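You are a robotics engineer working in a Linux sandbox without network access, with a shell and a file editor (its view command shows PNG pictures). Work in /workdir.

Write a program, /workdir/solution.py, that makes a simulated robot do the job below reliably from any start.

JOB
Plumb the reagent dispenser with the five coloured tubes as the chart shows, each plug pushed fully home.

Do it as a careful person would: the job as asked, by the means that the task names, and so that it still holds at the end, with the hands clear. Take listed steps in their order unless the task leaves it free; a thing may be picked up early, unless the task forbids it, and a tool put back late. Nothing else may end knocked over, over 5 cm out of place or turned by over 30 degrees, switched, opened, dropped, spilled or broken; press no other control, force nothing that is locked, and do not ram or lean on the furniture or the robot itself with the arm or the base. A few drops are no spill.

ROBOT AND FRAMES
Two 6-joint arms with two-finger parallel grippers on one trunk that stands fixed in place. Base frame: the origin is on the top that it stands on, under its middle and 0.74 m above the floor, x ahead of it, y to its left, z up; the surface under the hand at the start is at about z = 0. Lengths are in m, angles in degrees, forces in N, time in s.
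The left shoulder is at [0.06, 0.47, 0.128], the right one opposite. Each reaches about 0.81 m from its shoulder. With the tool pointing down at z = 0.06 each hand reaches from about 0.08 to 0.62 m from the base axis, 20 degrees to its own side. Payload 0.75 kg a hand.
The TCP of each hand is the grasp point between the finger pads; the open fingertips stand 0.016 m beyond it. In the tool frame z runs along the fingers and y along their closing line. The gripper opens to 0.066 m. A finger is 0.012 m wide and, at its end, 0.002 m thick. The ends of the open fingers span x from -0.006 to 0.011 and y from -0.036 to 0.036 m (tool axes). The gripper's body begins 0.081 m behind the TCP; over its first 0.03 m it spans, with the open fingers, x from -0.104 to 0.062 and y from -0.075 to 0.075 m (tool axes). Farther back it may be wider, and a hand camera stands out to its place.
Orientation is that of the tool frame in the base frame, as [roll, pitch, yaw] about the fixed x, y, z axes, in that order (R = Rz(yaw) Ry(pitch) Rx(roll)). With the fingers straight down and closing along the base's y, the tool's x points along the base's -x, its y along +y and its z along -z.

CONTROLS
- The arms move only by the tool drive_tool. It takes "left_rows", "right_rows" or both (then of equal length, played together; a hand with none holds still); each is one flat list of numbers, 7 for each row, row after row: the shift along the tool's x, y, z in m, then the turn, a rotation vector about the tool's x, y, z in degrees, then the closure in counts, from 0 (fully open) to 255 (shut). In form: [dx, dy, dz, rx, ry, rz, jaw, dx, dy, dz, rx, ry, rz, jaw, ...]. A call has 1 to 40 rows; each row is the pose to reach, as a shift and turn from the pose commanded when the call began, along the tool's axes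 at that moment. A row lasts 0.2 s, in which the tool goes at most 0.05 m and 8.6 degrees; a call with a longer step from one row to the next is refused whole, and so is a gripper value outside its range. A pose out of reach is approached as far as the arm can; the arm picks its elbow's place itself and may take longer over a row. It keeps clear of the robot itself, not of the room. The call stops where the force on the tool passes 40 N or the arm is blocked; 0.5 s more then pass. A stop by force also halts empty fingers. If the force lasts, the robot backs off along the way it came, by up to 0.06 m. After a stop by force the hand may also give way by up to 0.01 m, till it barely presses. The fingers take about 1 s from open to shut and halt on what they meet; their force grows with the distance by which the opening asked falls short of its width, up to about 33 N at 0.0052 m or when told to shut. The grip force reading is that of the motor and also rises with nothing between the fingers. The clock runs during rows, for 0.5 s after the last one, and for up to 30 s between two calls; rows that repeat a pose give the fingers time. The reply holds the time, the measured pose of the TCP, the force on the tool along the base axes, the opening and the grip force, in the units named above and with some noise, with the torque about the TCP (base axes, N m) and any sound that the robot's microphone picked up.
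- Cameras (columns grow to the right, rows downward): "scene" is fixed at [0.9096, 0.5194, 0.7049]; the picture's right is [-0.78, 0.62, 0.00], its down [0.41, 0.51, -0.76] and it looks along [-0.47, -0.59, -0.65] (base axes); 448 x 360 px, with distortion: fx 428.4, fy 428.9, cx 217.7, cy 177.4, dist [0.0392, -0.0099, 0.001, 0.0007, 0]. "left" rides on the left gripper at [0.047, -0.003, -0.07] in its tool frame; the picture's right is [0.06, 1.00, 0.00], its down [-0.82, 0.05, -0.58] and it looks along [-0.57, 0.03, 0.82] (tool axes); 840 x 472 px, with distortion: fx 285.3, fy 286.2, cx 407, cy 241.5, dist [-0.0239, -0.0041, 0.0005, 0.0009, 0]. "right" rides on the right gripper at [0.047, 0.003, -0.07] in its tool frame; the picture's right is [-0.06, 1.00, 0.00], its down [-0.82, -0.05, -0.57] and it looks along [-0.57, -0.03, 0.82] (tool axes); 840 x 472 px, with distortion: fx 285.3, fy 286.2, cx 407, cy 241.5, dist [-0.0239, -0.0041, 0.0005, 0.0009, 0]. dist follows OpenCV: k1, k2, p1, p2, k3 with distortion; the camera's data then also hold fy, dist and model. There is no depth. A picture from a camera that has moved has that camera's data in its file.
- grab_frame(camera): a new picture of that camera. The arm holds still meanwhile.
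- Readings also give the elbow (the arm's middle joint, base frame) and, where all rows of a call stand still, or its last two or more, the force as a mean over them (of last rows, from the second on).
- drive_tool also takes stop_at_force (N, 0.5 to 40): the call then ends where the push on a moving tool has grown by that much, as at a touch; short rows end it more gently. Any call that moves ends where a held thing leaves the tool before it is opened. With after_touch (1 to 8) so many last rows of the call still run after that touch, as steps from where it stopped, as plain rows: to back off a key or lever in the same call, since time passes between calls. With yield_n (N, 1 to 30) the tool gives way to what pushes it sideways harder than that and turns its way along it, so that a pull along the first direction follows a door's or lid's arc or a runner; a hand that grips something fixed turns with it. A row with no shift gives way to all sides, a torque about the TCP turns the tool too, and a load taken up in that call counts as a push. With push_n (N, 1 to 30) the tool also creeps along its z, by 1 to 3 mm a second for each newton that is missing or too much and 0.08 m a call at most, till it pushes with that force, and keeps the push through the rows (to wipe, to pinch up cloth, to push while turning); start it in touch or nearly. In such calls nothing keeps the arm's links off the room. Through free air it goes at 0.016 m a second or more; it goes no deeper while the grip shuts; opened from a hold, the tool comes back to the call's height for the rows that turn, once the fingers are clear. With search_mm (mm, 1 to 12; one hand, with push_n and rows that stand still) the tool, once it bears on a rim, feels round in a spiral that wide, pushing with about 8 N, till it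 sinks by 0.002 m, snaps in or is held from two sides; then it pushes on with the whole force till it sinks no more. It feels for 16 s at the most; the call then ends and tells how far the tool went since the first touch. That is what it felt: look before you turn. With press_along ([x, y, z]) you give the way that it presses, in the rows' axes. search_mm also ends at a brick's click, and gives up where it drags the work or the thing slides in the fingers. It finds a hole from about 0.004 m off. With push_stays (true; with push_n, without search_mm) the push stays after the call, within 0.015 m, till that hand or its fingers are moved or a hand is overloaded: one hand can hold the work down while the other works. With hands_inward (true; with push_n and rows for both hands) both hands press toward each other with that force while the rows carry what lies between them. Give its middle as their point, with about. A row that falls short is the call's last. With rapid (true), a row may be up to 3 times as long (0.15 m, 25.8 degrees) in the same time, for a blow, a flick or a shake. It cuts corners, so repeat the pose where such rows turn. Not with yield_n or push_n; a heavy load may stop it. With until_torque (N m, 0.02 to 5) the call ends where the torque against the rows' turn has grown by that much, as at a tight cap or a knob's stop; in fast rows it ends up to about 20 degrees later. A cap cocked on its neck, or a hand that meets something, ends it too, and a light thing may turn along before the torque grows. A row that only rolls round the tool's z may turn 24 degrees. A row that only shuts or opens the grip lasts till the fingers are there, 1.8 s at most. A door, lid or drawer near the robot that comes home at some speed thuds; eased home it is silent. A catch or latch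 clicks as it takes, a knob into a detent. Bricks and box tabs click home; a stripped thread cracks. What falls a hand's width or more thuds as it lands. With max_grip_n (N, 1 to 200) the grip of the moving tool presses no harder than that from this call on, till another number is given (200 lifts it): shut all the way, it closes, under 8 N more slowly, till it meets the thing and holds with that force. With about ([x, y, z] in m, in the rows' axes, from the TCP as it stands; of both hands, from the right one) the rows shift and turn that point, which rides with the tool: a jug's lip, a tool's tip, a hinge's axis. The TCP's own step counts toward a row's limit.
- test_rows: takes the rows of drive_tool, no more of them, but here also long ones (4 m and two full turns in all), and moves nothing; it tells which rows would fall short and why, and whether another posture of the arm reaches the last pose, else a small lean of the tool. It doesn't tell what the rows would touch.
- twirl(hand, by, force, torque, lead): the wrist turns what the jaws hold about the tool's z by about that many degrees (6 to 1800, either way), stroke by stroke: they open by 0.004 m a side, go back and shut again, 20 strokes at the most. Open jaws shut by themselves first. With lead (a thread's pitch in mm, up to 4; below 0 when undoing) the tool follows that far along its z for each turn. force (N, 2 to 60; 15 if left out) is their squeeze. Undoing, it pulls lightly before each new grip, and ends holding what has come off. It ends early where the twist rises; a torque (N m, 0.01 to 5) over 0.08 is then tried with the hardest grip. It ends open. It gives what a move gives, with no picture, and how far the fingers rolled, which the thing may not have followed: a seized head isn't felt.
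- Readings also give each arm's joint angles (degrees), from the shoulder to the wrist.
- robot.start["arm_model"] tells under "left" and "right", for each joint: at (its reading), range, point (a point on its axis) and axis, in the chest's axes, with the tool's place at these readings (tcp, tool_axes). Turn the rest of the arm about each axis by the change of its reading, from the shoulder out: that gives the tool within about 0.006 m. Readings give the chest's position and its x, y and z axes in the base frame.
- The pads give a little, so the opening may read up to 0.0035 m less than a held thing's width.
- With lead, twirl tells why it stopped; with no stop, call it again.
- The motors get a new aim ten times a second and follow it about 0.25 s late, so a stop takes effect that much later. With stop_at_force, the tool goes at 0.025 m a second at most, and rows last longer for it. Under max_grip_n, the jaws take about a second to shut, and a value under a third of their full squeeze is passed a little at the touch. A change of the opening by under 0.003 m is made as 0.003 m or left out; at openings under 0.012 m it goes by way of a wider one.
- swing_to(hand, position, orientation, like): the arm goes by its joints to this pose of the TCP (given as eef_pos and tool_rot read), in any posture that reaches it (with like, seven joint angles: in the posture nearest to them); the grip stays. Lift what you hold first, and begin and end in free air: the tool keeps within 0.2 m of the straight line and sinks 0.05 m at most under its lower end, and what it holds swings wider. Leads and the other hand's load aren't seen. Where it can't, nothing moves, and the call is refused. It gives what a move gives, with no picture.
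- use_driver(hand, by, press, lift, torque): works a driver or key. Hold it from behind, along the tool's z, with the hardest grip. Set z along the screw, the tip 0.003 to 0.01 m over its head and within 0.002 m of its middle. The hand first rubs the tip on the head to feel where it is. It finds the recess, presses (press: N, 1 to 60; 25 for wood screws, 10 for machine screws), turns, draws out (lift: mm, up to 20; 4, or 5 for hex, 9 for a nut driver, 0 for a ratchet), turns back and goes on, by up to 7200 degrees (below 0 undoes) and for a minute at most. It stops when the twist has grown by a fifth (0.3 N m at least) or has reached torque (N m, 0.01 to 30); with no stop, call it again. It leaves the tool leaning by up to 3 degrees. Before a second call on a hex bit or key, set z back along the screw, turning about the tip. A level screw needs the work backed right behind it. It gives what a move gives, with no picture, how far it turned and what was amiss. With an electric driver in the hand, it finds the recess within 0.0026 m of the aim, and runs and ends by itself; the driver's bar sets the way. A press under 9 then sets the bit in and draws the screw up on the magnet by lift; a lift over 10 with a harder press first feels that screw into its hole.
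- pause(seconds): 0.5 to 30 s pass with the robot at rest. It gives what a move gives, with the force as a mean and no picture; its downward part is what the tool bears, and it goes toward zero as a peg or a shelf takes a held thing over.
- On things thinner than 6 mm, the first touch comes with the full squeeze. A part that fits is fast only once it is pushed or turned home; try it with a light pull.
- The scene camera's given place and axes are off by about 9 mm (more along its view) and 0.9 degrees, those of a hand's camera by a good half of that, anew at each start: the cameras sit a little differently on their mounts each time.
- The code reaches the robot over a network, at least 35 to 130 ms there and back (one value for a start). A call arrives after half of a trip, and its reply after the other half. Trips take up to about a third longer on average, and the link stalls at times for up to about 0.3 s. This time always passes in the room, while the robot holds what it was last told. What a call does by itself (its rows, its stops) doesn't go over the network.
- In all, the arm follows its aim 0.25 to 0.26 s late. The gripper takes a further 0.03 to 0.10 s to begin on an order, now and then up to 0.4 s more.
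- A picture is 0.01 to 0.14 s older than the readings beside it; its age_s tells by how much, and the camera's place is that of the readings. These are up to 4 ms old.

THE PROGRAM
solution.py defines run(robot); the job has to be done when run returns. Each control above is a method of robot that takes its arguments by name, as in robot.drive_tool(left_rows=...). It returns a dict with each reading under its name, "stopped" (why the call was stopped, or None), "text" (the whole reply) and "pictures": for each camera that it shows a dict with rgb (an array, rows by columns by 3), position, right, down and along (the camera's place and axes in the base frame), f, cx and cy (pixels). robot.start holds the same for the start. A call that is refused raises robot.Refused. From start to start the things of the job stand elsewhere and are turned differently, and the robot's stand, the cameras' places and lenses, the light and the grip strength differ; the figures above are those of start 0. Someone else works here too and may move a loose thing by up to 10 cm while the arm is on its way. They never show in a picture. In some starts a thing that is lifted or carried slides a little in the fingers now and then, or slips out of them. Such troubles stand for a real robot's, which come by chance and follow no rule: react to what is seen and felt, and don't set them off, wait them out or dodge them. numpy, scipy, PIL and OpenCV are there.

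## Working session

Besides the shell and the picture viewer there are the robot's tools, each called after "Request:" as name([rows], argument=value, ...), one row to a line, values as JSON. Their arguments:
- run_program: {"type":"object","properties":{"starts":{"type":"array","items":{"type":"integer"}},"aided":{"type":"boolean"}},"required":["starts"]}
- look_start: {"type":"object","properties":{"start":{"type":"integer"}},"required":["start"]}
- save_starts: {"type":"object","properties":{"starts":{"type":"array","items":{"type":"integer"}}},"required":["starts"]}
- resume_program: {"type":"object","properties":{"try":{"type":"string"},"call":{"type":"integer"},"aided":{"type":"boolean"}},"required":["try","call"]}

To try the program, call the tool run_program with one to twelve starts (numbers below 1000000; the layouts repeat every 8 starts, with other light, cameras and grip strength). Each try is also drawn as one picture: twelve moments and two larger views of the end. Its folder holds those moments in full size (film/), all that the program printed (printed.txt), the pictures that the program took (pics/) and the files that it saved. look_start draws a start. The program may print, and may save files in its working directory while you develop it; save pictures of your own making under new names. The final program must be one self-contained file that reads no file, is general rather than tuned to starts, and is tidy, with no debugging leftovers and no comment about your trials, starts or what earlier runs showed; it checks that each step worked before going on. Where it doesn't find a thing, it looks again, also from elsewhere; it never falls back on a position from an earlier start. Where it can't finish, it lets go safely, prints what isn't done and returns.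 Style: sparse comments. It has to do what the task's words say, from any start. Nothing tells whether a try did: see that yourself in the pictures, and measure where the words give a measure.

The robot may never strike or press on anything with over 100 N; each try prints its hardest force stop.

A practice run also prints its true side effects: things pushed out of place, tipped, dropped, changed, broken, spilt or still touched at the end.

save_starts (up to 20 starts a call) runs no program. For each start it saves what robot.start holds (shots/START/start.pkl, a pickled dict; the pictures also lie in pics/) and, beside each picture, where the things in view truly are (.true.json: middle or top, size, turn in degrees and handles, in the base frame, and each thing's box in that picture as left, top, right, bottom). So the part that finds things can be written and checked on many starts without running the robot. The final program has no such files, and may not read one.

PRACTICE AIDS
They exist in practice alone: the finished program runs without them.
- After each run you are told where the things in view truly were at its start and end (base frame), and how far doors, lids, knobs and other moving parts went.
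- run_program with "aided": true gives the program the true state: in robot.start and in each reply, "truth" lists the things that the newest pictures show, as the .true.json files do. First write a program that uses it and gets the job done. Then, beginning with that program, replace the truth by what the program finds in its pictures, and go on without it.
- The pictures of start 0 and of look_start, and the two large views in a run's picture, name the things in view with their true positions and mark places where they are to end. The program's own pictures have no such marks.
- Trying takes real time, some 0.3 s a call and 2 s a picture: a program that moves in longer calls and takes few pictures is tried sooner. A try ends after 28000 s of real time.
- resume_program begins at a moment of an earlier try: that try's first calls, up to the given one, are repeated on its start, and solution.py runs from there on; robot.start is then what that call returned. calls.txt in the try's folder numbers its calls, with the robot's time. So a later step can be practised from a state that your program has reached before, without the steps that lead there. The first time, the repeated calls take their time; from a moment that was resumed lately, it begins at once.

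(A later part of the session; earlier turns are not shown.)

```bash
cd /workdir; sed -n 1,290p src/p9_job.py
```

```text
# ---------------------------------------------------------------- the job

PROBES = 0.001 * np.array([(-0.5, 0), (-2, 0), (1.2, 0), (-0.5, 0), (-3.3, 0), (2.6, 0), (-1, 1.5), (-1, -1.5), (0.5, 0)])
FORCES = (8, 11, 14, 17, 20, 23, 26)
PLUG_GAP = (0.0115, 0.0175)


class Tube:
    """What is known of one tube; `ports` tells which arm takes which port, in their order."""

    def __init__(self, colour, ports, plugs):
        self.colour, self.ports, self.missed, self.regrips = colour, ports, [], 0
        a, b = (mouth(port) for port in ports.values())
        self.middle = (a + b) / 2
        self.place = plugs[0].frame.p if plugs else self.middle * [0, 1, 0] + [0.14, 0, 0]
        self.length = 0.23 + 0.77 * abs(a[1] - b[1])
        self.between_tails, self.tether = self.length - 2 * norm(TAIL), self.length - 0.1

    def partner(self, port):
        return next(other for other in self.ports.values() if other != port)

    def arm_for(self, port):
        return next(arm for arm, own in self.ports.items() if own == port)


class Job:
    def __init__(self, robot):
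        self.link = Link(robot)
        self.arms = [Arm(self.link, side) for side in SIDES]
        self.room = Room(self.arms)
        self.survey, self.planner = Survey(self.link, self.room), Planner(self.room)
        self.tubes, self.unsure = [], {}

    # ---- taking hold and letting go

    def grab(self, arm, plug):
        expected = arm.tool.inverse() @ plug.frame
        arm.grip(0)
        if not PLUG_GAP[0] < arm.gap < PLUG_GAP[1]:
            raise Trouble("the fingers did not close on the plug")
        arm.held = Plug(plug.colour, plug_frame(expected.p * [1, 0, 1], expected.R[:, 2] * [1, 0, 1], expected.R[:, 0]))

    def close_in(self, arm, plug, frame, grasp):
        """From a stand-off, homes in on the plug by eye and takes it."""
        for back in (0.05, 0.02):
            arm.settle((frame @ grasp).back(back), 0.002, 1)
            before, plug = plug, follow_plug(plug, arm.look())
            if plug is None or (plug.lying and (norm(plug.frame.p - before.frame.p) > 0.009 or angle(plug.axis, before.axis) > 20)):
                raise Trouble("the plug is no longer where it was")
            frame = plug_frame(plug.frame.p, plug.axis * [1, 1, not plug.lying], frame.R[:, 0])
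        arm.settle(frame @ grasp, tries=2)
        self.grab(arm, plug)

    @staticmethod
    def inspect(arm):
        """Measures how the plug sits in the fingers; returns the picture."""
        view, plug = arm.look(), arm.held
        if arm.gap < PLUG_GAP[0]:
            raise Trouble("the plug slipped out of the fingers")
        own = view.at(arm.mount)
        along = plug.frame.p + np.array([0, -2, 2, -4, 4, -6, 6, -9, 9])[:, None] * 0.001 * plug.axis
        start = Pose(along[np.argmax(plug_scores(own, plug.colour, along, plug.axis[None], ()))], plug.frame.R)
        fit = refine_any_roll([own], plug.colour, start, 0.002, (5, 5, 20))
        if fit.share < 0.5:
            tipped = [Pose(PAD, ry(degrees)) @ start.shifted(-PAD) for degrees in (-45, -30, -15, 15, 30, 45)]
            fits = [refine_any_roll([own], plug.colour, frame, 0.004, (8, 8, 20)) for frame in tipped]
            fit = max([fit] + [other for other in fits if other.share > fit.share + 0.1], key=lambda one: one.share)
        arm.held = Plug(plug.colour, fit.frame)
        return view

    def takers(self, tube):
        """The port for which each arm would take a loose plug of the tube."""
        seated = self.seated(tube)
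        if not seated:
            return tube.ports
        port = tube.partner(seated[0])
        return {arm: port for arm in self.arms if arm is tube.arm_for(port) or self.planner.seat_room(arm, grasp_pose(), port, seated[0]) > 0.003}

    def ready(self, tube, arm):
        """Whether the arm can plug in what it holds, the way it holds it; with some to spare while a new grip is easy to get."""
        port = self.takers(tube).get(arm)
        easy = len(self.holders()) == 1 and not self.seated(tube)
        if port is None or (easy and angle(arm.grasp.R[:, 2], UP) > 72):
            return False
        return self.planner.seat_room(arm, arm.grasp, port, tube.partner(port)) > (0.003 if easy else -0.001)

    def ways_to_pick(self, tube, plugs):
        ways, takers = [], self.takers(tube)
        for arm, plug in itertools.product(self.arms, plugs):
            others = [Post((0, 0), BODY_RADIUS, (-0.012, 0.02), p.frame) for p in plugs if p is not plug]
            missed = sum(norm(plug.frame.p - place) < 0.015 for place in tube.missed)
            port = takers.get(arm) or next(iter(takers.values()))
            for cost, frame, grasp in self.planner.grasps_for(arm, plug, port, tube.partner(port), others=others)[:8]:
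                ways.append((cost + missed * (2 + 2 * self.room.random.random()), arm, plug, frame, grasp))
        return sorted(ways, key=lambda way: way[0])

    def pick(self, tube):
        """Takes a loose plug of the tube."""
        ways, seated = [], self.seated(tube)
        for plugs in self.survey.search(tube.colour, tube.place):
            if seated and plugs:
                plugs = plugs[:1]
                self.room.thicket.span(tube.colour, [seat_frame(seated[0], 0).out(TAIL), plugs[0].frame.out(TAIL)], tube.between_tails)
                for view in self.survey.views:
                    self.room.thicket.carve(view, self.room.screens())
            if ways := self.ways_to_pick(tube, plugs):
                break
        for _, arm, plug, frame, grasp in ways[:4]:
            self.survey.park(self.room.other(arm))
            path = self.room.route({arm: arm.chain.solve((frame @ grasp).back(0.05))})
            if path is not None:
                break
        else:
            raise Trouble("no loose plug within reach")
        self.room.thicket.drop(tube.colour)
        tube.place = plug.frame.p
        tube.missed.append(plug.frame.p)
        sides = finger_room(frame, [other for other in plugs if other is not plug]) if grasp.R[1, 1] ** 2 > 0.99 else (OPEN / 2,) * 2
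        arm.grip(sum(sides))
        follow([arm], path)
        self.close_in(arm, plug, frame, grasp.shifted([0, (sides[1] - sides[0]) / 2, 0]))
        tube.missed.pop()
        arm.slide(arm.tool.back(0.02).shifted(0.02 * UP))
        self.inspect(arm)

    def reins(self, tube, arm):
        """A test for paths of the arm that keeps the tube slack, where its other end is fixed or held."""
        other = self.room.other(arm)
        ends = [seat_frame(port, 0).out(TAIL) for port in self.seated(tube)] + ([other.tail(other.q)] if other.held else [])
        if not ends:
            return None
        most = max(tube.tether - 0.015, norm(arm.tail(arm.q) - ends[0]) + 0.004)
        return lambda paths: most - norm(arm.tail(paths[arm]) - ends[0])

    def lay_down(self, tube, arm):
        """Puts the held plug on the table, so that it can be gripped well from there."""
        reins, seated = self.reins(tube, arm), self.seated(tube)
        if not reins and arm.tool.p[2] < 0.8 * tube.length:
            with contextlib.suppress(Trouble):
                self.dangle(tube, arm)
        origin, stretch = mouth(seated[0]) if seated else tube.place, 0.12 if reins else 0.9 * tube.length
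        tools = self.planner.resting_poses(arm, self.takers(tube), origin, stretch, self.survey.litter)
        slack = (tool for tool in tools if not reins or reins({arm: arm.chain.solve(tool)}) > 0.01)
        for tool in itertools.islice(slack, 6):
            path = self.room.route({arm: arm.chain.solve(tool.shifted(0.03 * UP))}, leeway=reins, effort=150)
            if path is not None:
                follow([arm], path, 0.025)
                arm.settle(tool, 0.002, 2)
                break
        tube.place = arm.tool.out(PAD) * [1, 1, 0]
        self.let_go(arm)

    @staticmethod
    def let_go(arm):
        arm.grip(0.027)
        arm.slide(arm.tool.back(0.035), 0.012)

    def withdraw(self, arm):
        """Draws the hand out from under the tube that it has let go of, as straight back as there is room."""
        ways = []
        for k, (back, up) in enumerate(((0.07, 0), (0.06, 0.025), (0.045, 0.05), (0.03, 0.07), (0, 0.08))):
            path = arm.chain.solve(arm.tool.line_to(arm.tool.back(back).shifted(up * UP)))
            if arm.chain.slack(path).min() > -2 and self.room.clearance(arm, path).min() > min(self.room.clearance(arm, arm.q) - 0.002, 0.005):
                ways.append((0.3 * k + 100 * self.room.brush(arm, path).sum(-1).mean(), path))
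        if ways:
            follow([arm], min(ways, key=lambda way: way[0])[1][:, None], 0.02)

    def give_way(self, tube, arm):
        """Parks the empty hand without taking it through the tube."""
        ends = [seat_frame(port, 0).out(TAIL) for port in self.seated(tube)] + [other.tail(other.q) for other in self.holders()]
        if len(ends) == 2:
            self.room.thicket.span(tube.colour, ends, tube.between_tails)
        try:
            self.survey.park(arm)
        finally:
            if len(self.seated(tube)) < 2:
                self.room.thicket.drop(tube.colour)

    # ---- getting the second plug into the other hand

    def hoist(self, holder, goal):
        """Rises to the goal's height as steeply as it can, so that the tube is not dragged over the others."""
        shoulder = holder.chain.shoulder.p
        for part in (0, 0.25, 0.5, 0.75):
            place = goal.p + (1 - part) * (holder.tool.p - goal.p) * [1, 1, 0]
            q = holder.chain.solve(Pose(place, rz(heading(place - shoulder) - heading(goal.p - shoulder)) @ goal.R))
            path = self.room.route({holder: q}, 0.03, effort=0) if holder.chain.slack(q) > 0 and norm(place - goal.p) > 0.05 else None
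            if path is not None:
                follow([holder], path, 0.025)
                return

    def plugging_posture(self, tube, arm):
        port = tube.ports[arm]
        return arm.chain.solve(self.planner.best_seat(arm, port, grasp_pose(), tube.partner(port))[0] @ grasp_pose())

    def present(self, tube, holder, rotations, offsets):
        """Holds the tube so that its free plug hangs where the other hand can get at it."""
        near = self.plugging_posture(tube, self.room.other(holder))
        for tool, place in self.planner.hanging_holds(holder, rotations, offsets, tube.middle, near)[:6]:
            q = holder.chain.solve(tool)
            if self.room.route({holder: q}, 0.03) is not None:
                if tool.p[2] > holder.tool.p[2] + 0.08:
                    self.hoist(holder, tool)
                self.room.go({holder: q}, 0.025, margin=0.03)
                tube.place = place
                return
        raise Trouble("no room to let the tube hang")

    def dangle(self, tube, holder):
        g = grid(yaw=np.arange(-120, 121, 15), pitch=(-15, 0, 15, 30, 50), roll=np.arange(0, 360, 30))
        rotations = rz(g["yaw"]) @ ry(90 + g["pitch"]) @ rz(g["roll"])
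        rotations = rotations[(rotations @ holder.held.axis)[:, 2] > -0.05]
        axes = rotations @ holder.held.axis
        bend = np.radians(angle(axes, UP))[:, None] / 2
        hang = (0.15 * (1 - np.cos(bend)) - tube.length) * UP - 0.11 * np.sin(bend) * level(heading(axes))
        self.present(tube, holder, rotations, rotations @ holder.held.frame.p + hang)

    def spot_hanging(self, tube, catcher, place, near):
        """The plug that hangs near this place, and the course of its tube."""
        top = self.room.other(catcher).tool.p[2]
        tools, cost = self.planner.catch_costs(catcher, place, near)
        best = tools[np.argmin(cost)]
        facing, views = heading(best.R[:, 2]), []
        self.room.hanging = [Post(place[:2], 0.05, (0, top))]
        for wide in (40, 45, 60, 90, 180):
            postures = self.room.viewpoints(catcher, place, (0.2, 0.27), (20, 55), (facing - wide, facing + wide), 4000, catcher.chain.solve(best), wide)
            eyes = [view.pose.p for view in views] + [9 * UP]
            view = self.survey.view(catcher, postures[cdist((catcher.chain.tool(postures) @ catcher.mount).p, eyes).min(1) > 0.07])
            if view is not None:
                views = views[-2:] + [view]
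                for plug in self.survey.plugs_in(views, tube.colour) if views[1:] else []:
                    if norm((plug.frame.p - place)[:2]) < 0.2 and plug.frame.p[2] < top - 0.08:
                        self.room.hanging = []
                        return plug, hanging_tube(views, plug)
        raise Trouble("the free plug was not found")

    def catch(self, tube, holder):
        catcher = self.room.other(holder)
        port, near = tube.ports[catcher], self.plugging_posture(tube, catcher)
        self.survey.park(catcher)
        self.dangle(tube, holder)
        for good in (4.5, 7, np.inf):
            plug, cord = self.spot_hanging(tube, catcher, tube.place, near)
            ways = [] if plug.lying else self.planner.grasps_for(catcher, plug, port, tube.partner(port), cord=cord, near=near)
            self.room.hanging = [cord, Post(plug.frame.p[:2], 0.012, (0, plug.frame.p[2]))]
            paths = ((self.room.route({catcher: catcher.chain.solve((frame @ grasp).back(0.05))}), frame, grasp) for cost, frame, grasp in ways[:4] if cost < good)
            if way := next((way for way in paths if way[0] is not None), None):
                break
            turns = rz(np.arange(-45, 46, 15))
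            offset = plug.frame.p - holder.tool.p - 0.03 * UP * (plug.frame.p[2] < 0.03)
            self.survey.park(catcher)
            self.room.hanging = []
            self.present(tube, holder, turns @ holder.tool.R, turns @ offset)
        else:
            raise Trouble("the free plug is out of reach")
        path, frame, grasp = way
        catcher.grip(0.036)
        follow([catcher], path)
        self.room.hanging = []
        self.close_in(catcher, plug, frame, grasp)
        for arm in self.arms:
            self.inspect(arm)
        tube.tether = norm(holder.tail(holder.q) - catcher.tail(catcher.q))

    # ---- plugging in

    def carry(self, tube, first):
        """Takes the first arm's plug over its port, while the other hand follows with its own as near as it may."""
        second, port = self.room.other(first), tube.ports[first]
        later = tube.partner(port)
        seat, _ = self.planner.best_seat(first, port, first.grasp, later, first.q)
        hover = (seat @ first.grasp).shifted(HOVER * UP)
        busy = first.chain.solve(Pose([hover.p + 0.02 * UP, hover.p - HOVER * UP, hover.back(0.06).p], [hover.R] * 3))

        def reins(paths):
            return tube.tether + 0.004 - norm(first.tail(paths[first]) - second.tail(paths[second]))

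        for q in self.planner.waiting_postures(second, later, port, busy, tube.tether)[:5]:
            path = self.room.route({first: busy[0], second: q}, leeway=reins)
            if path is not None:
                follow([first, second], path, 0.025)
                return seat
        raise Trouble("no clear way to the ports")

    def follow_on(self, tube, arm, port):
        """Takes the second plug of a tube over its port."""
        seat, _ = self.planner.best_seat(arm, port, arm.grasp, tube.partner(port), arm.q)
        self.room.go({arm: arm.chain.solve((seat @ arm.grasp).shifted((HOVER + 0.02) * UP))}, 0.025, leeway=self.reins(tube, arm))
```

```bash
cd /workdir; sed -n 290,560p src/p9_job.py
```

```text
        self.room.go({arm: arm.chain.solve((seat @ arm.grasp).shifted((HOVER + 0.02) * UP))}, 0.025, leeway=self.reins(tube, arm))
        return seat

    def locate(self, arm, port):
        """What has to be put before the arm's poses to make them true near this port."""
        view = self.inspect(arm)
        body = Post((0, 0), BODY_RADIUS + 0.001, (-0.02, BODY_HALF + 0.001))
        nose = Post((0, 0), NOSE.radius + 0.001, (0, NOSE.z[1] + 0.001))
        fit = sight_port(view, port, self.room.plugged, [part.placed(arm.tool @ arm.held.frame) for part in (body, nose)])
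        return fit.frame @ view.pose.inverse()

    def align(self, arm, port, seat):
        """Brings the plug's nose over the bore by eye; returns the seat and the tool's pose for it, as the arm's readings have them."""
        home = seat @ arm.grasp
        for attempt in range(5):
            arm.settle(home.shifted(HOVER * UP), 0.001, 2)
            goal = self.locate(arm, port).inverse() @ seat
            tilt = (goal @ arm.grasp).step_to(arm.tool)[3:]
            # The plug has some play between the pads, so the last of its tilt is only halved.
            tip = goal.out(NOSE.z[1] * UP)
            home = Pose(tip, turn(tilt * (0.5 if attempt else 0))) @ (goal @ arm.grasp).shifted(-tip)
            miss = (arm.tool @ arm.held.frame).out(NOSE.z[1] * UP) - tip - HOVER * UP
            if norm(miss) < 0.0035 and norm(tilt) < np.radians(4 + 1.5 * attempt):
                return goal, home
        raise Trouble(f"the plug could not be lined up with {port}")

    @staticmethod
    def height(arm, goal):
        return (arm.tool @ arm.held.frame).p[2] - goal.p[2]

    def find_bore(self, arm, port, seat):
        """Feels for the bore with light pushes till the nose is in it; returns the seat as the arm's own readings have it."""
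        for attempt, (ahead, aside) in enumerate(PROBES):
            if attempt % 3 == 0:
                goal, aligned = self.align(arm, port, seat)
            home = aligned.shifted(goal.R @ [-ahead, aside, 0])
            arm.settle(home.shifted(0.013 * UP), 0.0007, 2)
            arm.press(home.shifted(0.01 * UP), 1)
            arm.press(home.shifted(0.0085 * UP), 4)
            if 0.0082 < self.height(arm, goal) < 0.0102:
                arm.press(home.shifted(0.0075 * UP), 7)
            if self.height(arm, goal) < 0.0082:
                self.inspect(arm)
                if angle(arm.tool.R @ arm.held.axis, -UP) > 14:
                    raise Trouble("the plug has tipped in the fingers")
                if self.height(arm, goal) < 0.0092:
                    return goal
        raise Trouble(f"the bore of {port} was not found")

    def insert(self, tube, arm, port, seat):
        self.link.heard, tube.place = "", mouth(port) * [0, 1, 0] + [0.06, 0, 0]
        try:
            goal = self.find_bore(arm, port, seat)
        except Trouble:
            arm.slide(arm.tool.shifted(0.02 * UP))
            raise
        self.room.plugged[port], self.unsure[port] = tube.colour, arm
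        self.push_home(arm, port, goal)

    def push_home(self, arm, port, goal):
        """Pushes harder and harder till the plug snaps home, lets go and checks by eye."""
        home = goal @ arm.grasp
        home = home.shifted((arm.tool.p - home.p) * [1, 1, 0])
        try:
            for force in FORCES:
                if "snap" not in self.link.heard:
                    arm.press(home.shifted(max(self.height(arm, goal) - 0.003, -0.001) * UP), force)
            arm.press(arm.tool, 0)
        finally:
            self.let_go(arm)
        height, _ = self.examine(arm, port)
        self.withdraw(arm)
        if not ("snap" in self.link.heard if height is None else height < HOME):
            raise Trouble(f"the plug in {port} is not home")
        del self.unsure[port]

    def examine(self, arm, port):
        """How far the plug in the port is from home (None if unseen), and the correction for the arm's poses."""
        view = arm.look()
        true = view.at(sight_port(view, port, self.room.plugged, []).frame)
        return standing_height(true, port, self.room.plugged[port]), true.pose @ view.pose.inverse()

    def retake(self, tube, arm, port):
        """Grips the plug that is in the port; returns its seat as the arm's own readings have it."""
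        seat, _ = self.planner.best_seat(arm, port, grasp_pose(), tube.partner(port), arm.q)
        if not self.room.other(arm).held:
            self.survey.park(self.room.other(arm))
        arm.grip(0.027)
        self.room.go({arm: arm.chain.solve((seat @ grasp_pose()).back(0.04))})
        height, correction = self.examine(arm, port)
        goal = correction.inverse() @ seat
        plug = Plug(tube.colour, goal.shifted(max(height or 0, 0) * UP))
        arm.settle((plug.frame @ grasp_pose()).back(0.015), 0.002, 1)
        arm.settle(plug.frame @ grasp_pose(), tries=2)
        try:
            self.grab(arm, plug)
        except Trouble:
            if height is None and arm.gap < PLUG_GAP[0]:
                self.forget(port)
            self.let_go(arm)
            raise
        self.link.heard = ""
        return goal

    def forget(self, port):
        del self.room.plugged[port]
        self.unsure.pop(port, None)

    def unplug(self, tube, arm, port):
        if port.startswith("bottle"):
            raise Trouble(f"pulling the plug would lift {port}")
        goal = self.retake(tube, arm, port)
        self.unsure[port], start = arm, arm.tool
        for force in FORCES:
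            arm.press(start.shifted((self.height(arm, goal) + 0.003) * UP), -force)
            if self.height(arm, goal) > 0.008:
                break
        else:
            self.let_go(arm)
            raise Trouble(f"the plug in {port} does not come out")
        self.forget(port)
        arm.slide(start.shifted(0.035 * UP), 0.01)
        self.inspect(arm)

    # ---- the course of the work

    def seated(self, tube):
        return [port for port in tube.ports.values() if port in self.room.plugged]

    def holders(self):
        return [arm for arm in self.arms if arm.held]

    def done(self, tube):
        return all(port in self.room.plugged and port not in self.unsure for port in tube.ports.values())

    def advance(self, tube, stuck):
        """Does the next step for the tube from whatever state it is in; when `stuck` there, goes a step back instead."""
        seated, holders = self.seated(tube), self.holders()
        unsure = [port for port in seated if port in self.unsure]
        ready = [arm for arm in tube.ports if arm.held and not stuck and self.ready(tube, arm)]
        if unsure and not stuck:
            self.push_home(self.unsure[unsure[0]], unsure[0], self.retake(tube, self.unsure[unsure[0]], unsure[0]))
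        elif unsure:
            self.unplug(tube, self.unsure.pop(unsure[0]), unsure[0])
        elif not holders:
            if seated and stuck:
                self.unplug(tube, tube.arm_for(seated[0]), seated[0])
            else:
                self.pick(tube)
        elif seated:
            arm, port = holders[0], tube.partner(seated[0])
            self.give_way(tube, self.room.other(arm))
            if ready:
                self.insert(tube, arm, port, self.follow_on(tube, arm, port))
            else:
                self.lay_down(tube, arm)
        elif len(holders) == 2:
            if ready:
                self.insert(tube, ready[0], tube.ports[ready[0]], self.carry(tube, ready[0]))
            else:
                self.lay_down(tube, max(holders, key=lambda arm: arm.tool.p[2]))
        elif stuck or not (ready or tube.regrips >= 2):
            tube.regrips += 1
            self.lay_down(tube, holders[0])
            tube.missed += [tube.place + BODY_FLAT * UP] * stuck
        else:
            self.catch(tube, holders[0])

    def recover(self, tube):
        """Notes which hands have lost their plugs, and opens them."""
        self.room.hanging = []
        if len(self.seated(tube)) < 2:
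            self.room.thicket.drop(tube.colour)
        for arm in self.arms:
            if arm.jaw == 255 and not (arm.held and arm.gap > PLUG_GAP[0]):
                with contextlib.suppress(Trouble):
                    arm.grip(OPEN)

    def plumb(self, tube):
        failures, setbacks, tube.regrips = collections.Counter(), 0, 0
        for _ in range(30):
            if self.done(tube) or setbacks >= 10:
                break
            state = len(self.seated(tube)), len(self.holders()), len(self.unsure)
            stuck = failures[state] >= (2 if self.holders() or self.unsure else 4)
            try:
                self.advance(tube, stuck)
                failures[state] = 0
            except Trouble as trouble:
                print(f"{tube.colour} tube: {trouble}")
                failures[state], setbacks = 0 if stuck else failures[state] + 1, setbacks + 1
                self.recover(tube)
        self.clear_hands(tube)

    def clear_hands(self, tube):
        for arm in self.holders():
            try:
                self.lay_down(tube, arm)
            except Trouble:
                with contextlib.suppress(Trouble):
                    arm.grip(OPEN)
        for arm in self.arms + self.arms:
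            with contextlib.suppress(Trouble):
                self.give_way(tube, arm)

    def trace(self):
        """Learns anew where the fitted tubes run."""
        for tube in self.tubes:
            self.room.thicket.drop(tube.colour)
            if len(self.seated(tube)) == 2:
                self.room.thicket.span(tube.colour, [seat_frame(port, 0).out(TAIL) for port in self.seated(tube)], tube.between_tails)
        with contextlib.suppress(Trouble):
            self.survey.trace()

    def check_ports(self):
        """Marks as unsure the plugs that aren't seen to be home."""
        for port, height in self.survey.gauge().items():
            if height is not None and height > HOME:
                self.unsure[port] = next(tube.arm_for(port) for tube in self.tubes if port in tube.ports.values())

    def prepare(self):
        for last in (False, False, True):
            try:
                wanted = self.survey.begin()
                break
            except Trouble:
                if last:
                    raise
        plugs, stacked = self.survey.find_tubes()
        self.tubes = [Tube(colour, ports, plugs[colour]) for colour, ports in self.planner.schedule(wanted, plugs, stacked)]

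    def work(self):
        self.prepare()
        for _ in range(3):
            for tube in self.tubes:
                if not self.done(tube):
                    self.plumb(tube)
                    self.trace()
            self.check_ports()
            if all(self.done(tube) for tube in self.tubes):
                return

    def retire(self):
        for arm in self.arms + self.arms:
            with contextlib.suppress(Trouble):
                self.survey.park(arm)


def run(robot):
    job = Job(robot)
    try:
        job.work()
    except Trouble as trouble:
        print(f"Stopped: {trouble}")
    job.retire()
    missing = [colour for colour in COLOURS if not any(tube.colour == colour and job.done(tube) for tube in job.tubes)]
    print(f"Not plumbed: {', '.join(missing)}" if missing else "All five tubes are plumbed.")
```

```bash
cd /workdir; cat dev/rec.py dev/spy.py dev/full.py dev/r1.py dev/lg.py dev/pics.py dev/core.py dev/ed.py stub.sh build.py; cat solution.py; ls runs | tail -12
```

```text
"""dev harness: logs looks, saves state at checkpoints"""
from draw import *
import mont,os,traceback,core
D6=np.array([1e3,1e3,1e3,57.3,57.3,57.3])
class Rec:
    cap=700; calls=0; looks=[]; t0=time.process_time()
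def patch(robot,shot=None,calls=0):
    Rec.calls=calls; Rec.looks=[]; Rec.pics=0
    if shot is not None:
        if robot.start.get('pictures'): open('skip','w')
        z=pickle.load(open(shot,'rb')); pickle.dump(z,open('start.pkl','wb')); robot.start['pictures']=z['pictures']; robot.start['arm_model']=z['arm_model']
    if hasattr(Link,'_call'): return
    Link._call=Link.call; Arm._look=Arm.look
    def call(self,name,**k):
        if Rec.calls>=Rec.cap: raise RuntimeError('cap')
        Rec.calls+=1; Rec.pics+=name=='grab_frame'; return self._call(name,**k)
    def look(self):
        v=self._look(); v.n=Rec.pics; v.side=self.side
        Rec.looks.append(dict(n=Rec.pics,call=Rec.calls,side=self.side,pose=v.pose,mount=self.mount,gap=self.gap,q=self.q,truth=self.link.readings.get('truth'))); pickle.dump(Rec.looks,open('looks.pkl','wb')); return v
    Link.call=call; Arm.look=look
class P(pickle.Pickler):
    def persistent_id(self,o):
        if isinstance(o,Link): return ('link',)
        if isinstance(o,View): return ('view',getattr(o,'dir',os.getcwd()),getattr(o,'n',None),getattr(o,'side',None),o.pose.p.tolist(),o.pose.R.tolist(),np.packbits(o.mask).tobytes()) if hasattr(o,'n') else ('none',)
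def save(obj,name=None): P(open(name or f'state{Rec.calls}.pkl','wb')).dump(obj)
def picture(d,n,side):
    fs=sorted((x for x in glob.glob(d+'/pics/*.png') if '/000_' not in x),key=lambda x:int(os.path.basename(x).split('_')[0]))
    if os.path.exists(d+'/skip'): fs=fs[1:]
    f=fs[n-1][:-4]; assert f.endswith(side),(f,side); j=json.load(open(f+'.json')); j=j.get('camera',j); j['rgb']=cv2.imread(f+'.png')[...,::-1]; return j
def load(f,link=None):
    class U(pickle.Unpickler):
        def persistent_load(self,i):
            if i[0]=='link': return link
            if i[0]=='none': return None
            v=View(picture(*i[1:4])); v.dir,v.n,v.side=i[1:4]; v.pose=Pose(i[4],i[5]); v.mask=np.unpackbits(np.frombuffer(i[6],np.uint8)).reshape(v.mask.shape)>0; return v
    return U(open(f,'rb')).load()
def oldview(d,n):
    e=[e for e in pickle.load(open(d+'/looks.pkl','rb')) if e['n']==n][0]; v=View(picture(d,n,e['side'])); v.pose=e['pose']; mask_fingers(v,e['mount'],e['gap'],2); v.e=e; return v
def crop(v,P,frames=(),half=90,scale=3):
    im=canvas(v,scale)
    for f in frames: dots(im,v,f.out(np.r_[hexagon(BODY_HALF),hexagon(-BODY_HALF),[[0,0,NOSE.z[1]],[0,0,SLEEVE.z[0]]]]),scale=scale)
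    u=(v.project(P)*scale).astype(int).clip(0,[im.shape[1],im.shape[0]]); h=half*scale
    return cv2.copyMakeBorder(im,h,h,h,h,0)[u[1]:u[1]+2*h,u[0]:u[0]+2*h].copy()
from rec import *
import re
VERB=[1]
def truth(job,col):
    return [((np.array(t['centre'])-Rec.F).round(3).tolist(),t['yaw'],t['tilt']) for t in job.link.readings.get('truth',[]) if t['name']==col+' plug']
def P_(*a,**k): print(*a,**k,file=Rec.log,flush=True)
def spy():
    Rec.ims=[]; Rec.log=open('log.txt','w'); Rec.presses=[]
    if hasattr(Job,'_spied'): return
    Job._spied=1
    f0=core.follow_plug; i0=Job.inspect; s0=Job.spot_hanging; l0=Job.locate; p0=core.sight_port; h0=core.standing_height; pr0=Arm.press; a0=Job.advance
    def follow_plug(plug,view):
        r=f0(plug,view)
        if r is None: Rec.ims.append(label(crop(view,plug.frame.p,[plug.frame],100,2),f'lost {view.n}')); return r
        P_(' follow',view.n,(plug.frame.step_to(r.frame)*D6).round(1),'tilt',round(angle(r.axis,-UP))); return r
    ra0=core.refine_any_roll
    def refine_any_roll(*a): f=ra0(*a); Rec.shares.append(round(f.share,2)); return f
    core.refine_any_roll=refine_any_roll; Rec.shares=[]
    sc0=Planner.schedule
    def schedule(self,wanted,plugs,stacked): r=sc0(self,wanted,plugs,stacked); P_('stacked',stacked,[(c,{a.side[0]:p for a,p in ps.items()}) for c,ps in r]); return r
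    Planner.schedule=schedule
    def inspect(arm):
        Rec.shares=[]; h=arm.held.frame; v=i0(arm); g=arm.grasp; P_(' held',arm.side[0],v.n,'gap',arm.gap,'pad',(g.out(PAD)*1e3).round(1),'lean',angle(g.R[:,2],UP).round(1),'chg',round(norm(h.p-arm.held.frame.p)*1e3,1),angle(h.R[:,2],arm.held.axis).round(1),*Rec.shares)
        return v
    def spot(self,tube,c,place,near):
        p,cord=s0(self,tube,c,place,near); o=self.room.other(c); H=o.tool@o.held.frame; port=tube.ports[c]; w=self.planner.grasps_for(c,p,port,tube.partner(port),cord=cord,near=near)
        P_(' hanging want',place.round(3),'at',p.frame.p.round(3),'held',o.side[0],H.p.round(3),H.R[:,2].round(2),'tilt',round(angle(p.axis,-UP)),'cost',w and round(w[0][0],1),'lean',w and round(angle(w[0][2].R[:,2],UP)),'clear',w and round(self.room.free(c,c.chain.solve(w[0][1]@w[0][2]),[cord],gap=.036)*1e3))
        return p,cord
    def sight_port(view,port,plugged,screens):
        f=p0(view,port,plugged,screens); Rec.last=(view,f,screens,plugged); return f
    def locate(self,arm,port):
        fix=l0(self,arm,port); v,f,sc,pl=Rec.last; P=fix@arm.tool@arm.held.frame; tip=P.out(NOSE.z[1]*UP)-mouth(port); d=level(heading(f.frame.R[:,2]))
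        P_(' port',port,'hd',round(heading(P.R[:,2]-fix.R@arm.tool.R[:,2])),'fix',(v.pose.step_to(f.frame)*D6).round(1),f.found,round(f.share,2),'tip',(np.array([tip@d,tip@np.cross(UP,d),tip[2]])*1e3).round(1),'tilt',angle(P.R[:,2],-UP).round(1))
        w=v.at(f.frame); im=canvas(w,3)
        for g in dispenser_edges(w.pose.p,pl,[s.placed(fix) for s in sc]): dots(im,w,g.points,(0,255,0),3)
        for g in plug_edges(P.into(w.pose.p),arm.held.colour,True): dots(im,w,P.out(g.points),(255,0,255),3)
        u=(w.project(mouth(port)+.008*UP)*3).astype(int).clip(0,[2500,1400]); Rec.ims.append(label(cv2.copyMakeBorder(im,300,300,300,300,0)[u[1]+100:u[1]+500,u[0]+100:u[0]+500][::-1,::-1].copy(),f'{port} {v.n}'))
        return fix
    def standing_height(view,port,colour):
        r=h0(view,port,colour); s=seat_frame(port,0).p; tr=[round((t[0][2]-s[2])*1e3,1) for t in truth(Rec.job,colour) if norm(t[0]-s)<.012]
        P_(' home',port,view.n,r and round(r*1e3,1),'true',[float(x) for x in tr],f'd{norm(s-view.pose.p)*100:.0f} e{90-angle(view.pose.p-s,UP):.0f}'); Rec.homes.append(r and round(r*1e3,1))
        if r is None or r>.0015: Rec.ims.append(label(crop(view,mouth(port),[seat_frame(port,0)],100,2)[::-1,::-1].copy(),f'home {view.n}'))
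        return r
    def press(self,pose,force):
        n=len(self.link.heard); pr0(self,pose,force); P=self.tool@self.held.frame; port=min(PORTS,key=lambda p:abs(PORTS[p][0]-P.p[1])); P_(f' [{force}N',round((P.p[2]-seat_frame(port,0).p[2])*1e3,1),self.link.heard[n+7:]+']',end='')
        if force==1: Rec.presses.append(port)
    def advance(self,tube,stuck):
        check(self); P_(f'\n## call {Rec.calls} t={self.link.readings["time"]:.0f} cpu={time.process_time()-Rec.t0:.0f}',tube.colour,'seated',self.seated(tube),'held',[a.side[0] for a in self.holders()],'unsure',list(self.unsure),'STUCK'*stuck)
        try: a0(self,tube,stuck)
        except Trouble as e:
            P_('\n TROUBLE',Rec.calls,e,truth(self,tube.colour),[l.split(', in ')[-1] for l in traceback.format_exc().splitlines() if 'src/p' in l]); print(f'@{Rec.calls}',end=' '); raise
    t0=Survey.trace; g0=Survey.gauge; go0=core.follow
    def trace(self):
        n=Rec.pics; c=time.process_time(); t0(self); P_('\n traced',list(range(n+1,Rec.pics+1)),{k:len(v) for k,v in self.room.thicket.cells.items()},'cpu',round(time.process_time()-c))
        Rec.orthos.append(ortho(self.room.thicket.cells)); mont.mont(Rec.orthos[-6:],'o.png',3,.7)
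    def gauge(self):
        n=Rec.pics; r=g0(self); P_('\n gauged',Rec.pics-n,{k:v and round(float(v)*1e3,1) for k,v in r.items()}); print('gauge',Rec.pics-n,[v and round(float(v)*1e3,1) for v in r.values()]); return r
    def follow(arms,path,pace=.035):
        room=Rec.job.room; p=dense(np.concatenate([[[a.q for a in arms]],path]),3.)
        for k,a in enumerate(arms):
            b=room.brush(a,p[:,k],0); d=np.sum(b*norm(np.gradient(room.spheres(a,p[:,k])[0],axis=0)))
            if d>1e-4: P_(f' <drag {a.side[0]} c{Rec.calls} {d*1e6:.0f} deepest {b.max()*1e3:.0f}>',end='')
        go0(arms,path,pace)
    ld0=Job.let_go
    def let_go(arm):
        if arm.held: P=arm.tool@arm.held.frame; P.p[2]<.06 and P_(' laid',arm.side[0],P.p.round(3),round(heading(P.R[:,2])),'dip',round(angle(P.R[:,2],UP)-90))
        ld0(arm)
    Job.let_go=staticmethod(let_go)
    j0=Job.__init__
    def init(self,robot): j0(self,robot); Rec.job=self
    Job.__init__=init
    Survey.trace=trace; Survey.gauge=gauge; core.follow=follow; Rec.orthos=[]
    Rec.homes=[]
    core.standing_height=standing_height; Arm.press=press; Job.advance=advance
    core.follow_plug=follow_plug; Job.inspect=staticmethod(inspect); Job.spot_hanging=spot; Job.locate=locate; core.sight_port=sight_port
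def label(im,t): cv2.putText(im,t,(4,24),0,.8,(0,255,255),2); return im
def frame_of(shot): return np.array([.125,.05,0]) if shot%8 in(1,6,7) else np.array([.375,0,0])
def resume(robot,d,n):
    shot=int(d.split('start')[1]); patch(robot,f'/workdir/runs/{d}/start.pkl',n); spy(); link=Link(robot); job=load(f'/workdir/runs/{d}/state{n}.pkl',link); Rec.F=frame_of(shot); Rec.job=job; return upgrade(job,d)
def fresh(robot):
    pickle.dump(dict(robot.start),open('start.pkl','wb')); patch(robot); spy(); Rec.F=frame_of(int(os.getcwd().split('start')[1]))
def finish(cols=6,s=.6):
    if Rec.ims: mont.mont(Rec.ims[-30:],'m.png',cols,s)
    import collections; import resource; print('MB',resource.getrusage(resource.RUSAGE_SELF).ru_maxrss//1000,'calls',Rec.calls,'cpu',round(time.process_time()-Rec.t0),'pecks',list(collections.Counter(Rec.presses).values()),'homes',[float(h) if h is not None else h for h in Rec.homes])
class Dummy:
    def __init__(s,r): s.readings=r; s.heard=''
def off(d,n):
    d=glob.glob(f'/workdir/runs/{d}*')[0]; r=pickle.load(open(f'{d}/read{n}.pkl','rb')); return upgrade(load(f'{d}/state{n}.pkl',Dummy(r)),os.path.basename(d))
def check(job):
    fv=[a.finger_views for a in job.arms]; job.room.thicket.field=None
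    for a in job.arms: a.finger_views=[None]*4
    save(job); pickle.dump({k:v for k,v in job.link.readings.items() if k!='pictures'},open(f'read{Rec.calls}.pkl','wb'))
    for a,f in zip(job.arms,fv): a.finger_views=f
def brief(r,a):
    s=a.side; return f"t={r['time']} stop={r['stopped']} F={r[s+'_wrist_force']} w={r[s+'_width']} "+' '.join(l for l in r['text'].split('\n') if not l.startswith(('left','right','chest','time')))

def upgrade(job,d):
    if not hasattr(job.room,'thicket'):
        job.room.thicket=Thicket(); L=pickle.load(open(f'/workdir/runs/{d}/looks.pkl','rb'))
        for a in job.arms: a.wide_view=oldview(f'/workdir/runs/{d}',[e['n'] for e in L if e['side']==a.side and e['gap']>.06][0])
        for t in job.tubes: t.between_tails=t.length-.07
    for t in job.tubes: t.regrips=getattr(t,'regrips',0)
    if not hasattr(job.survey,'swatches'): job.survey.swatches=job.room.chart[1].frame.out(on_chart([KEY_ACROSS]*5,KEY_UP))
    return job
BGR={'red':(0,0,255),'yellow':(0,200,220),'blue':(255,60,0),'green':(0,160,0),'orange':(0,120,255)}
def ortho(clouds,arms=()):
    im=np.full((2*340,760,3),255,np.uint8)
    def px(p,k): return (int(400+p[1]*1000),int(170+p[0]*1000)) if k==0 else (int(400+p[1]*1000),int(670-p[2]*1000))
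    for k in (0,1):
        for b in (PLATE,VALVE,PUMP,RACK,NOZZLE_HEAD): cv2.rectangle(im,px(b.lo,k),px(b.hi,k),(160,160,160),1)
        for port in PORTS: cv2.circle(im,px(mouth(port),k),8,(100,100,100),1)
        for c,P in clouds.items():
            for p in P: cv2.circle(im,px(p,k),2,BGR[c],-1)
        for C,R in arms:
            for p,r in zip(C,R): cv2.circle(im,px(p,k),int(r*1000),(200,0,200),1)
    return im
from spy import *
def run(robot):
    fresh(robot)
    try: core.run(robot)
    except Exception: print('CAP' if Rec.calls>=Rec.cap else traceback.format_exc()[-900:])
    finish()
from spy import *
def run(robot):
    job=resume(robot,'029_start3',274)
    try:
        job.trace(); job.plumb(job.tubes[-1]); job.trace(); job.check_ports(); print(job.unsure); job.clear_hands(job.tubes[0])
    except Exception: print(traceback.format_exc()[-900:])
    check(job); finish()
import sys,re,glob
d=glob.glob(f'/workdir/runs/{sys.argv[1]}*')[0]; a,b=int(sys.argv[2]),int(sys.argv[3]); on=False
for l in open(d+'/log.txt'):
    m=re.match(r'## call (\d+)',l)
    if m: on=a<=int(m[1])<=b
    if on and l.strip():
        l=re.sub(r'\s+',' ',l).replace('[ ','[').replace(' ]',']').replace("'",'').replace('advance, ','')
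        print(l[:250])
import sys,glob,os,mont
d=glob.glob(f'/workdir/runs/{sys.argv[1]}*')[0]
fs=sorted((x for x in glob.glob(d+'/pics/*.png') if '/000_' not in x),key=lambda x:int(os.path.basename(x).split('_')[0]))
if os.path.exists(d+'/skip'): fs=fs[1:]
import cv2
ims=[]
for n in sys.argv[4:]:
    im=cv2.imread(fs[int(n)-1]); im=im if 'scene' in fs[int(n)-1] else im[::-1,::-1].copy(); cv2.putText(im,n+' '+fs[int(n)-1].split('_')[-1][:-4],(4,24),0,.8,(0,255,255),2); ims.append(im)
mont.mont(ims,'/workdir/tmp/m.png',int(sys.argv[2]),float(sys.argv[3]))
import glob
for _f in sorted(glob.glob('/workdir/src/p*.py')): exec(compile(open(_f).read(),_f,'exec'),globals())
np.set_printoptions(precision=4,suppress=True,linewidth=170)
import pickle,json,time
def sub(f,a,b,n=1):
    f='/workdir/'+f; s=open(f).read(); assert s.count(a)>=1,(f,a); assert n==0 or s.count(a)==n,(f,a,s.count(a)); open(f,'w').write(s.replace(a,b))
def cut(f,a,b=None,new=''):
    f='/workdir/'+f; s=open(f).read(); i=s.index(a); j=s.index(b,i) if b else len(s); open(f,'w').write(s[:i]+new+s[j:])
G,M,V,PL,A,R,S,PN,J=('src/p1_geom.py','src/p2_model.py','src/p3_vision.py','src/p4_plugs.py','src/p5_arm.py','src/p6_room.py','src/p7_survey.py','src/p8_plan.py','src/p9_job.py')
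printf "import sys\nsys.path.insert(0,'/workdir/dev')\nfrom ${1:-full} import run\n" > /workdir/solution.py
import glob
s=''.join(open(f).read() for f in sorted(glob.glob('/workdir/src/p*.py')))
open('/workdir/solution.py','w').write(s)
import sys
sys.path.insert(0,'/workdir/dev')
from full import run
029_start3
030_start3
031_start12
031_start13
031_start8
032_start16
033_start17
033_start19
033_start20
033_start21
033_start22
033_start24
```

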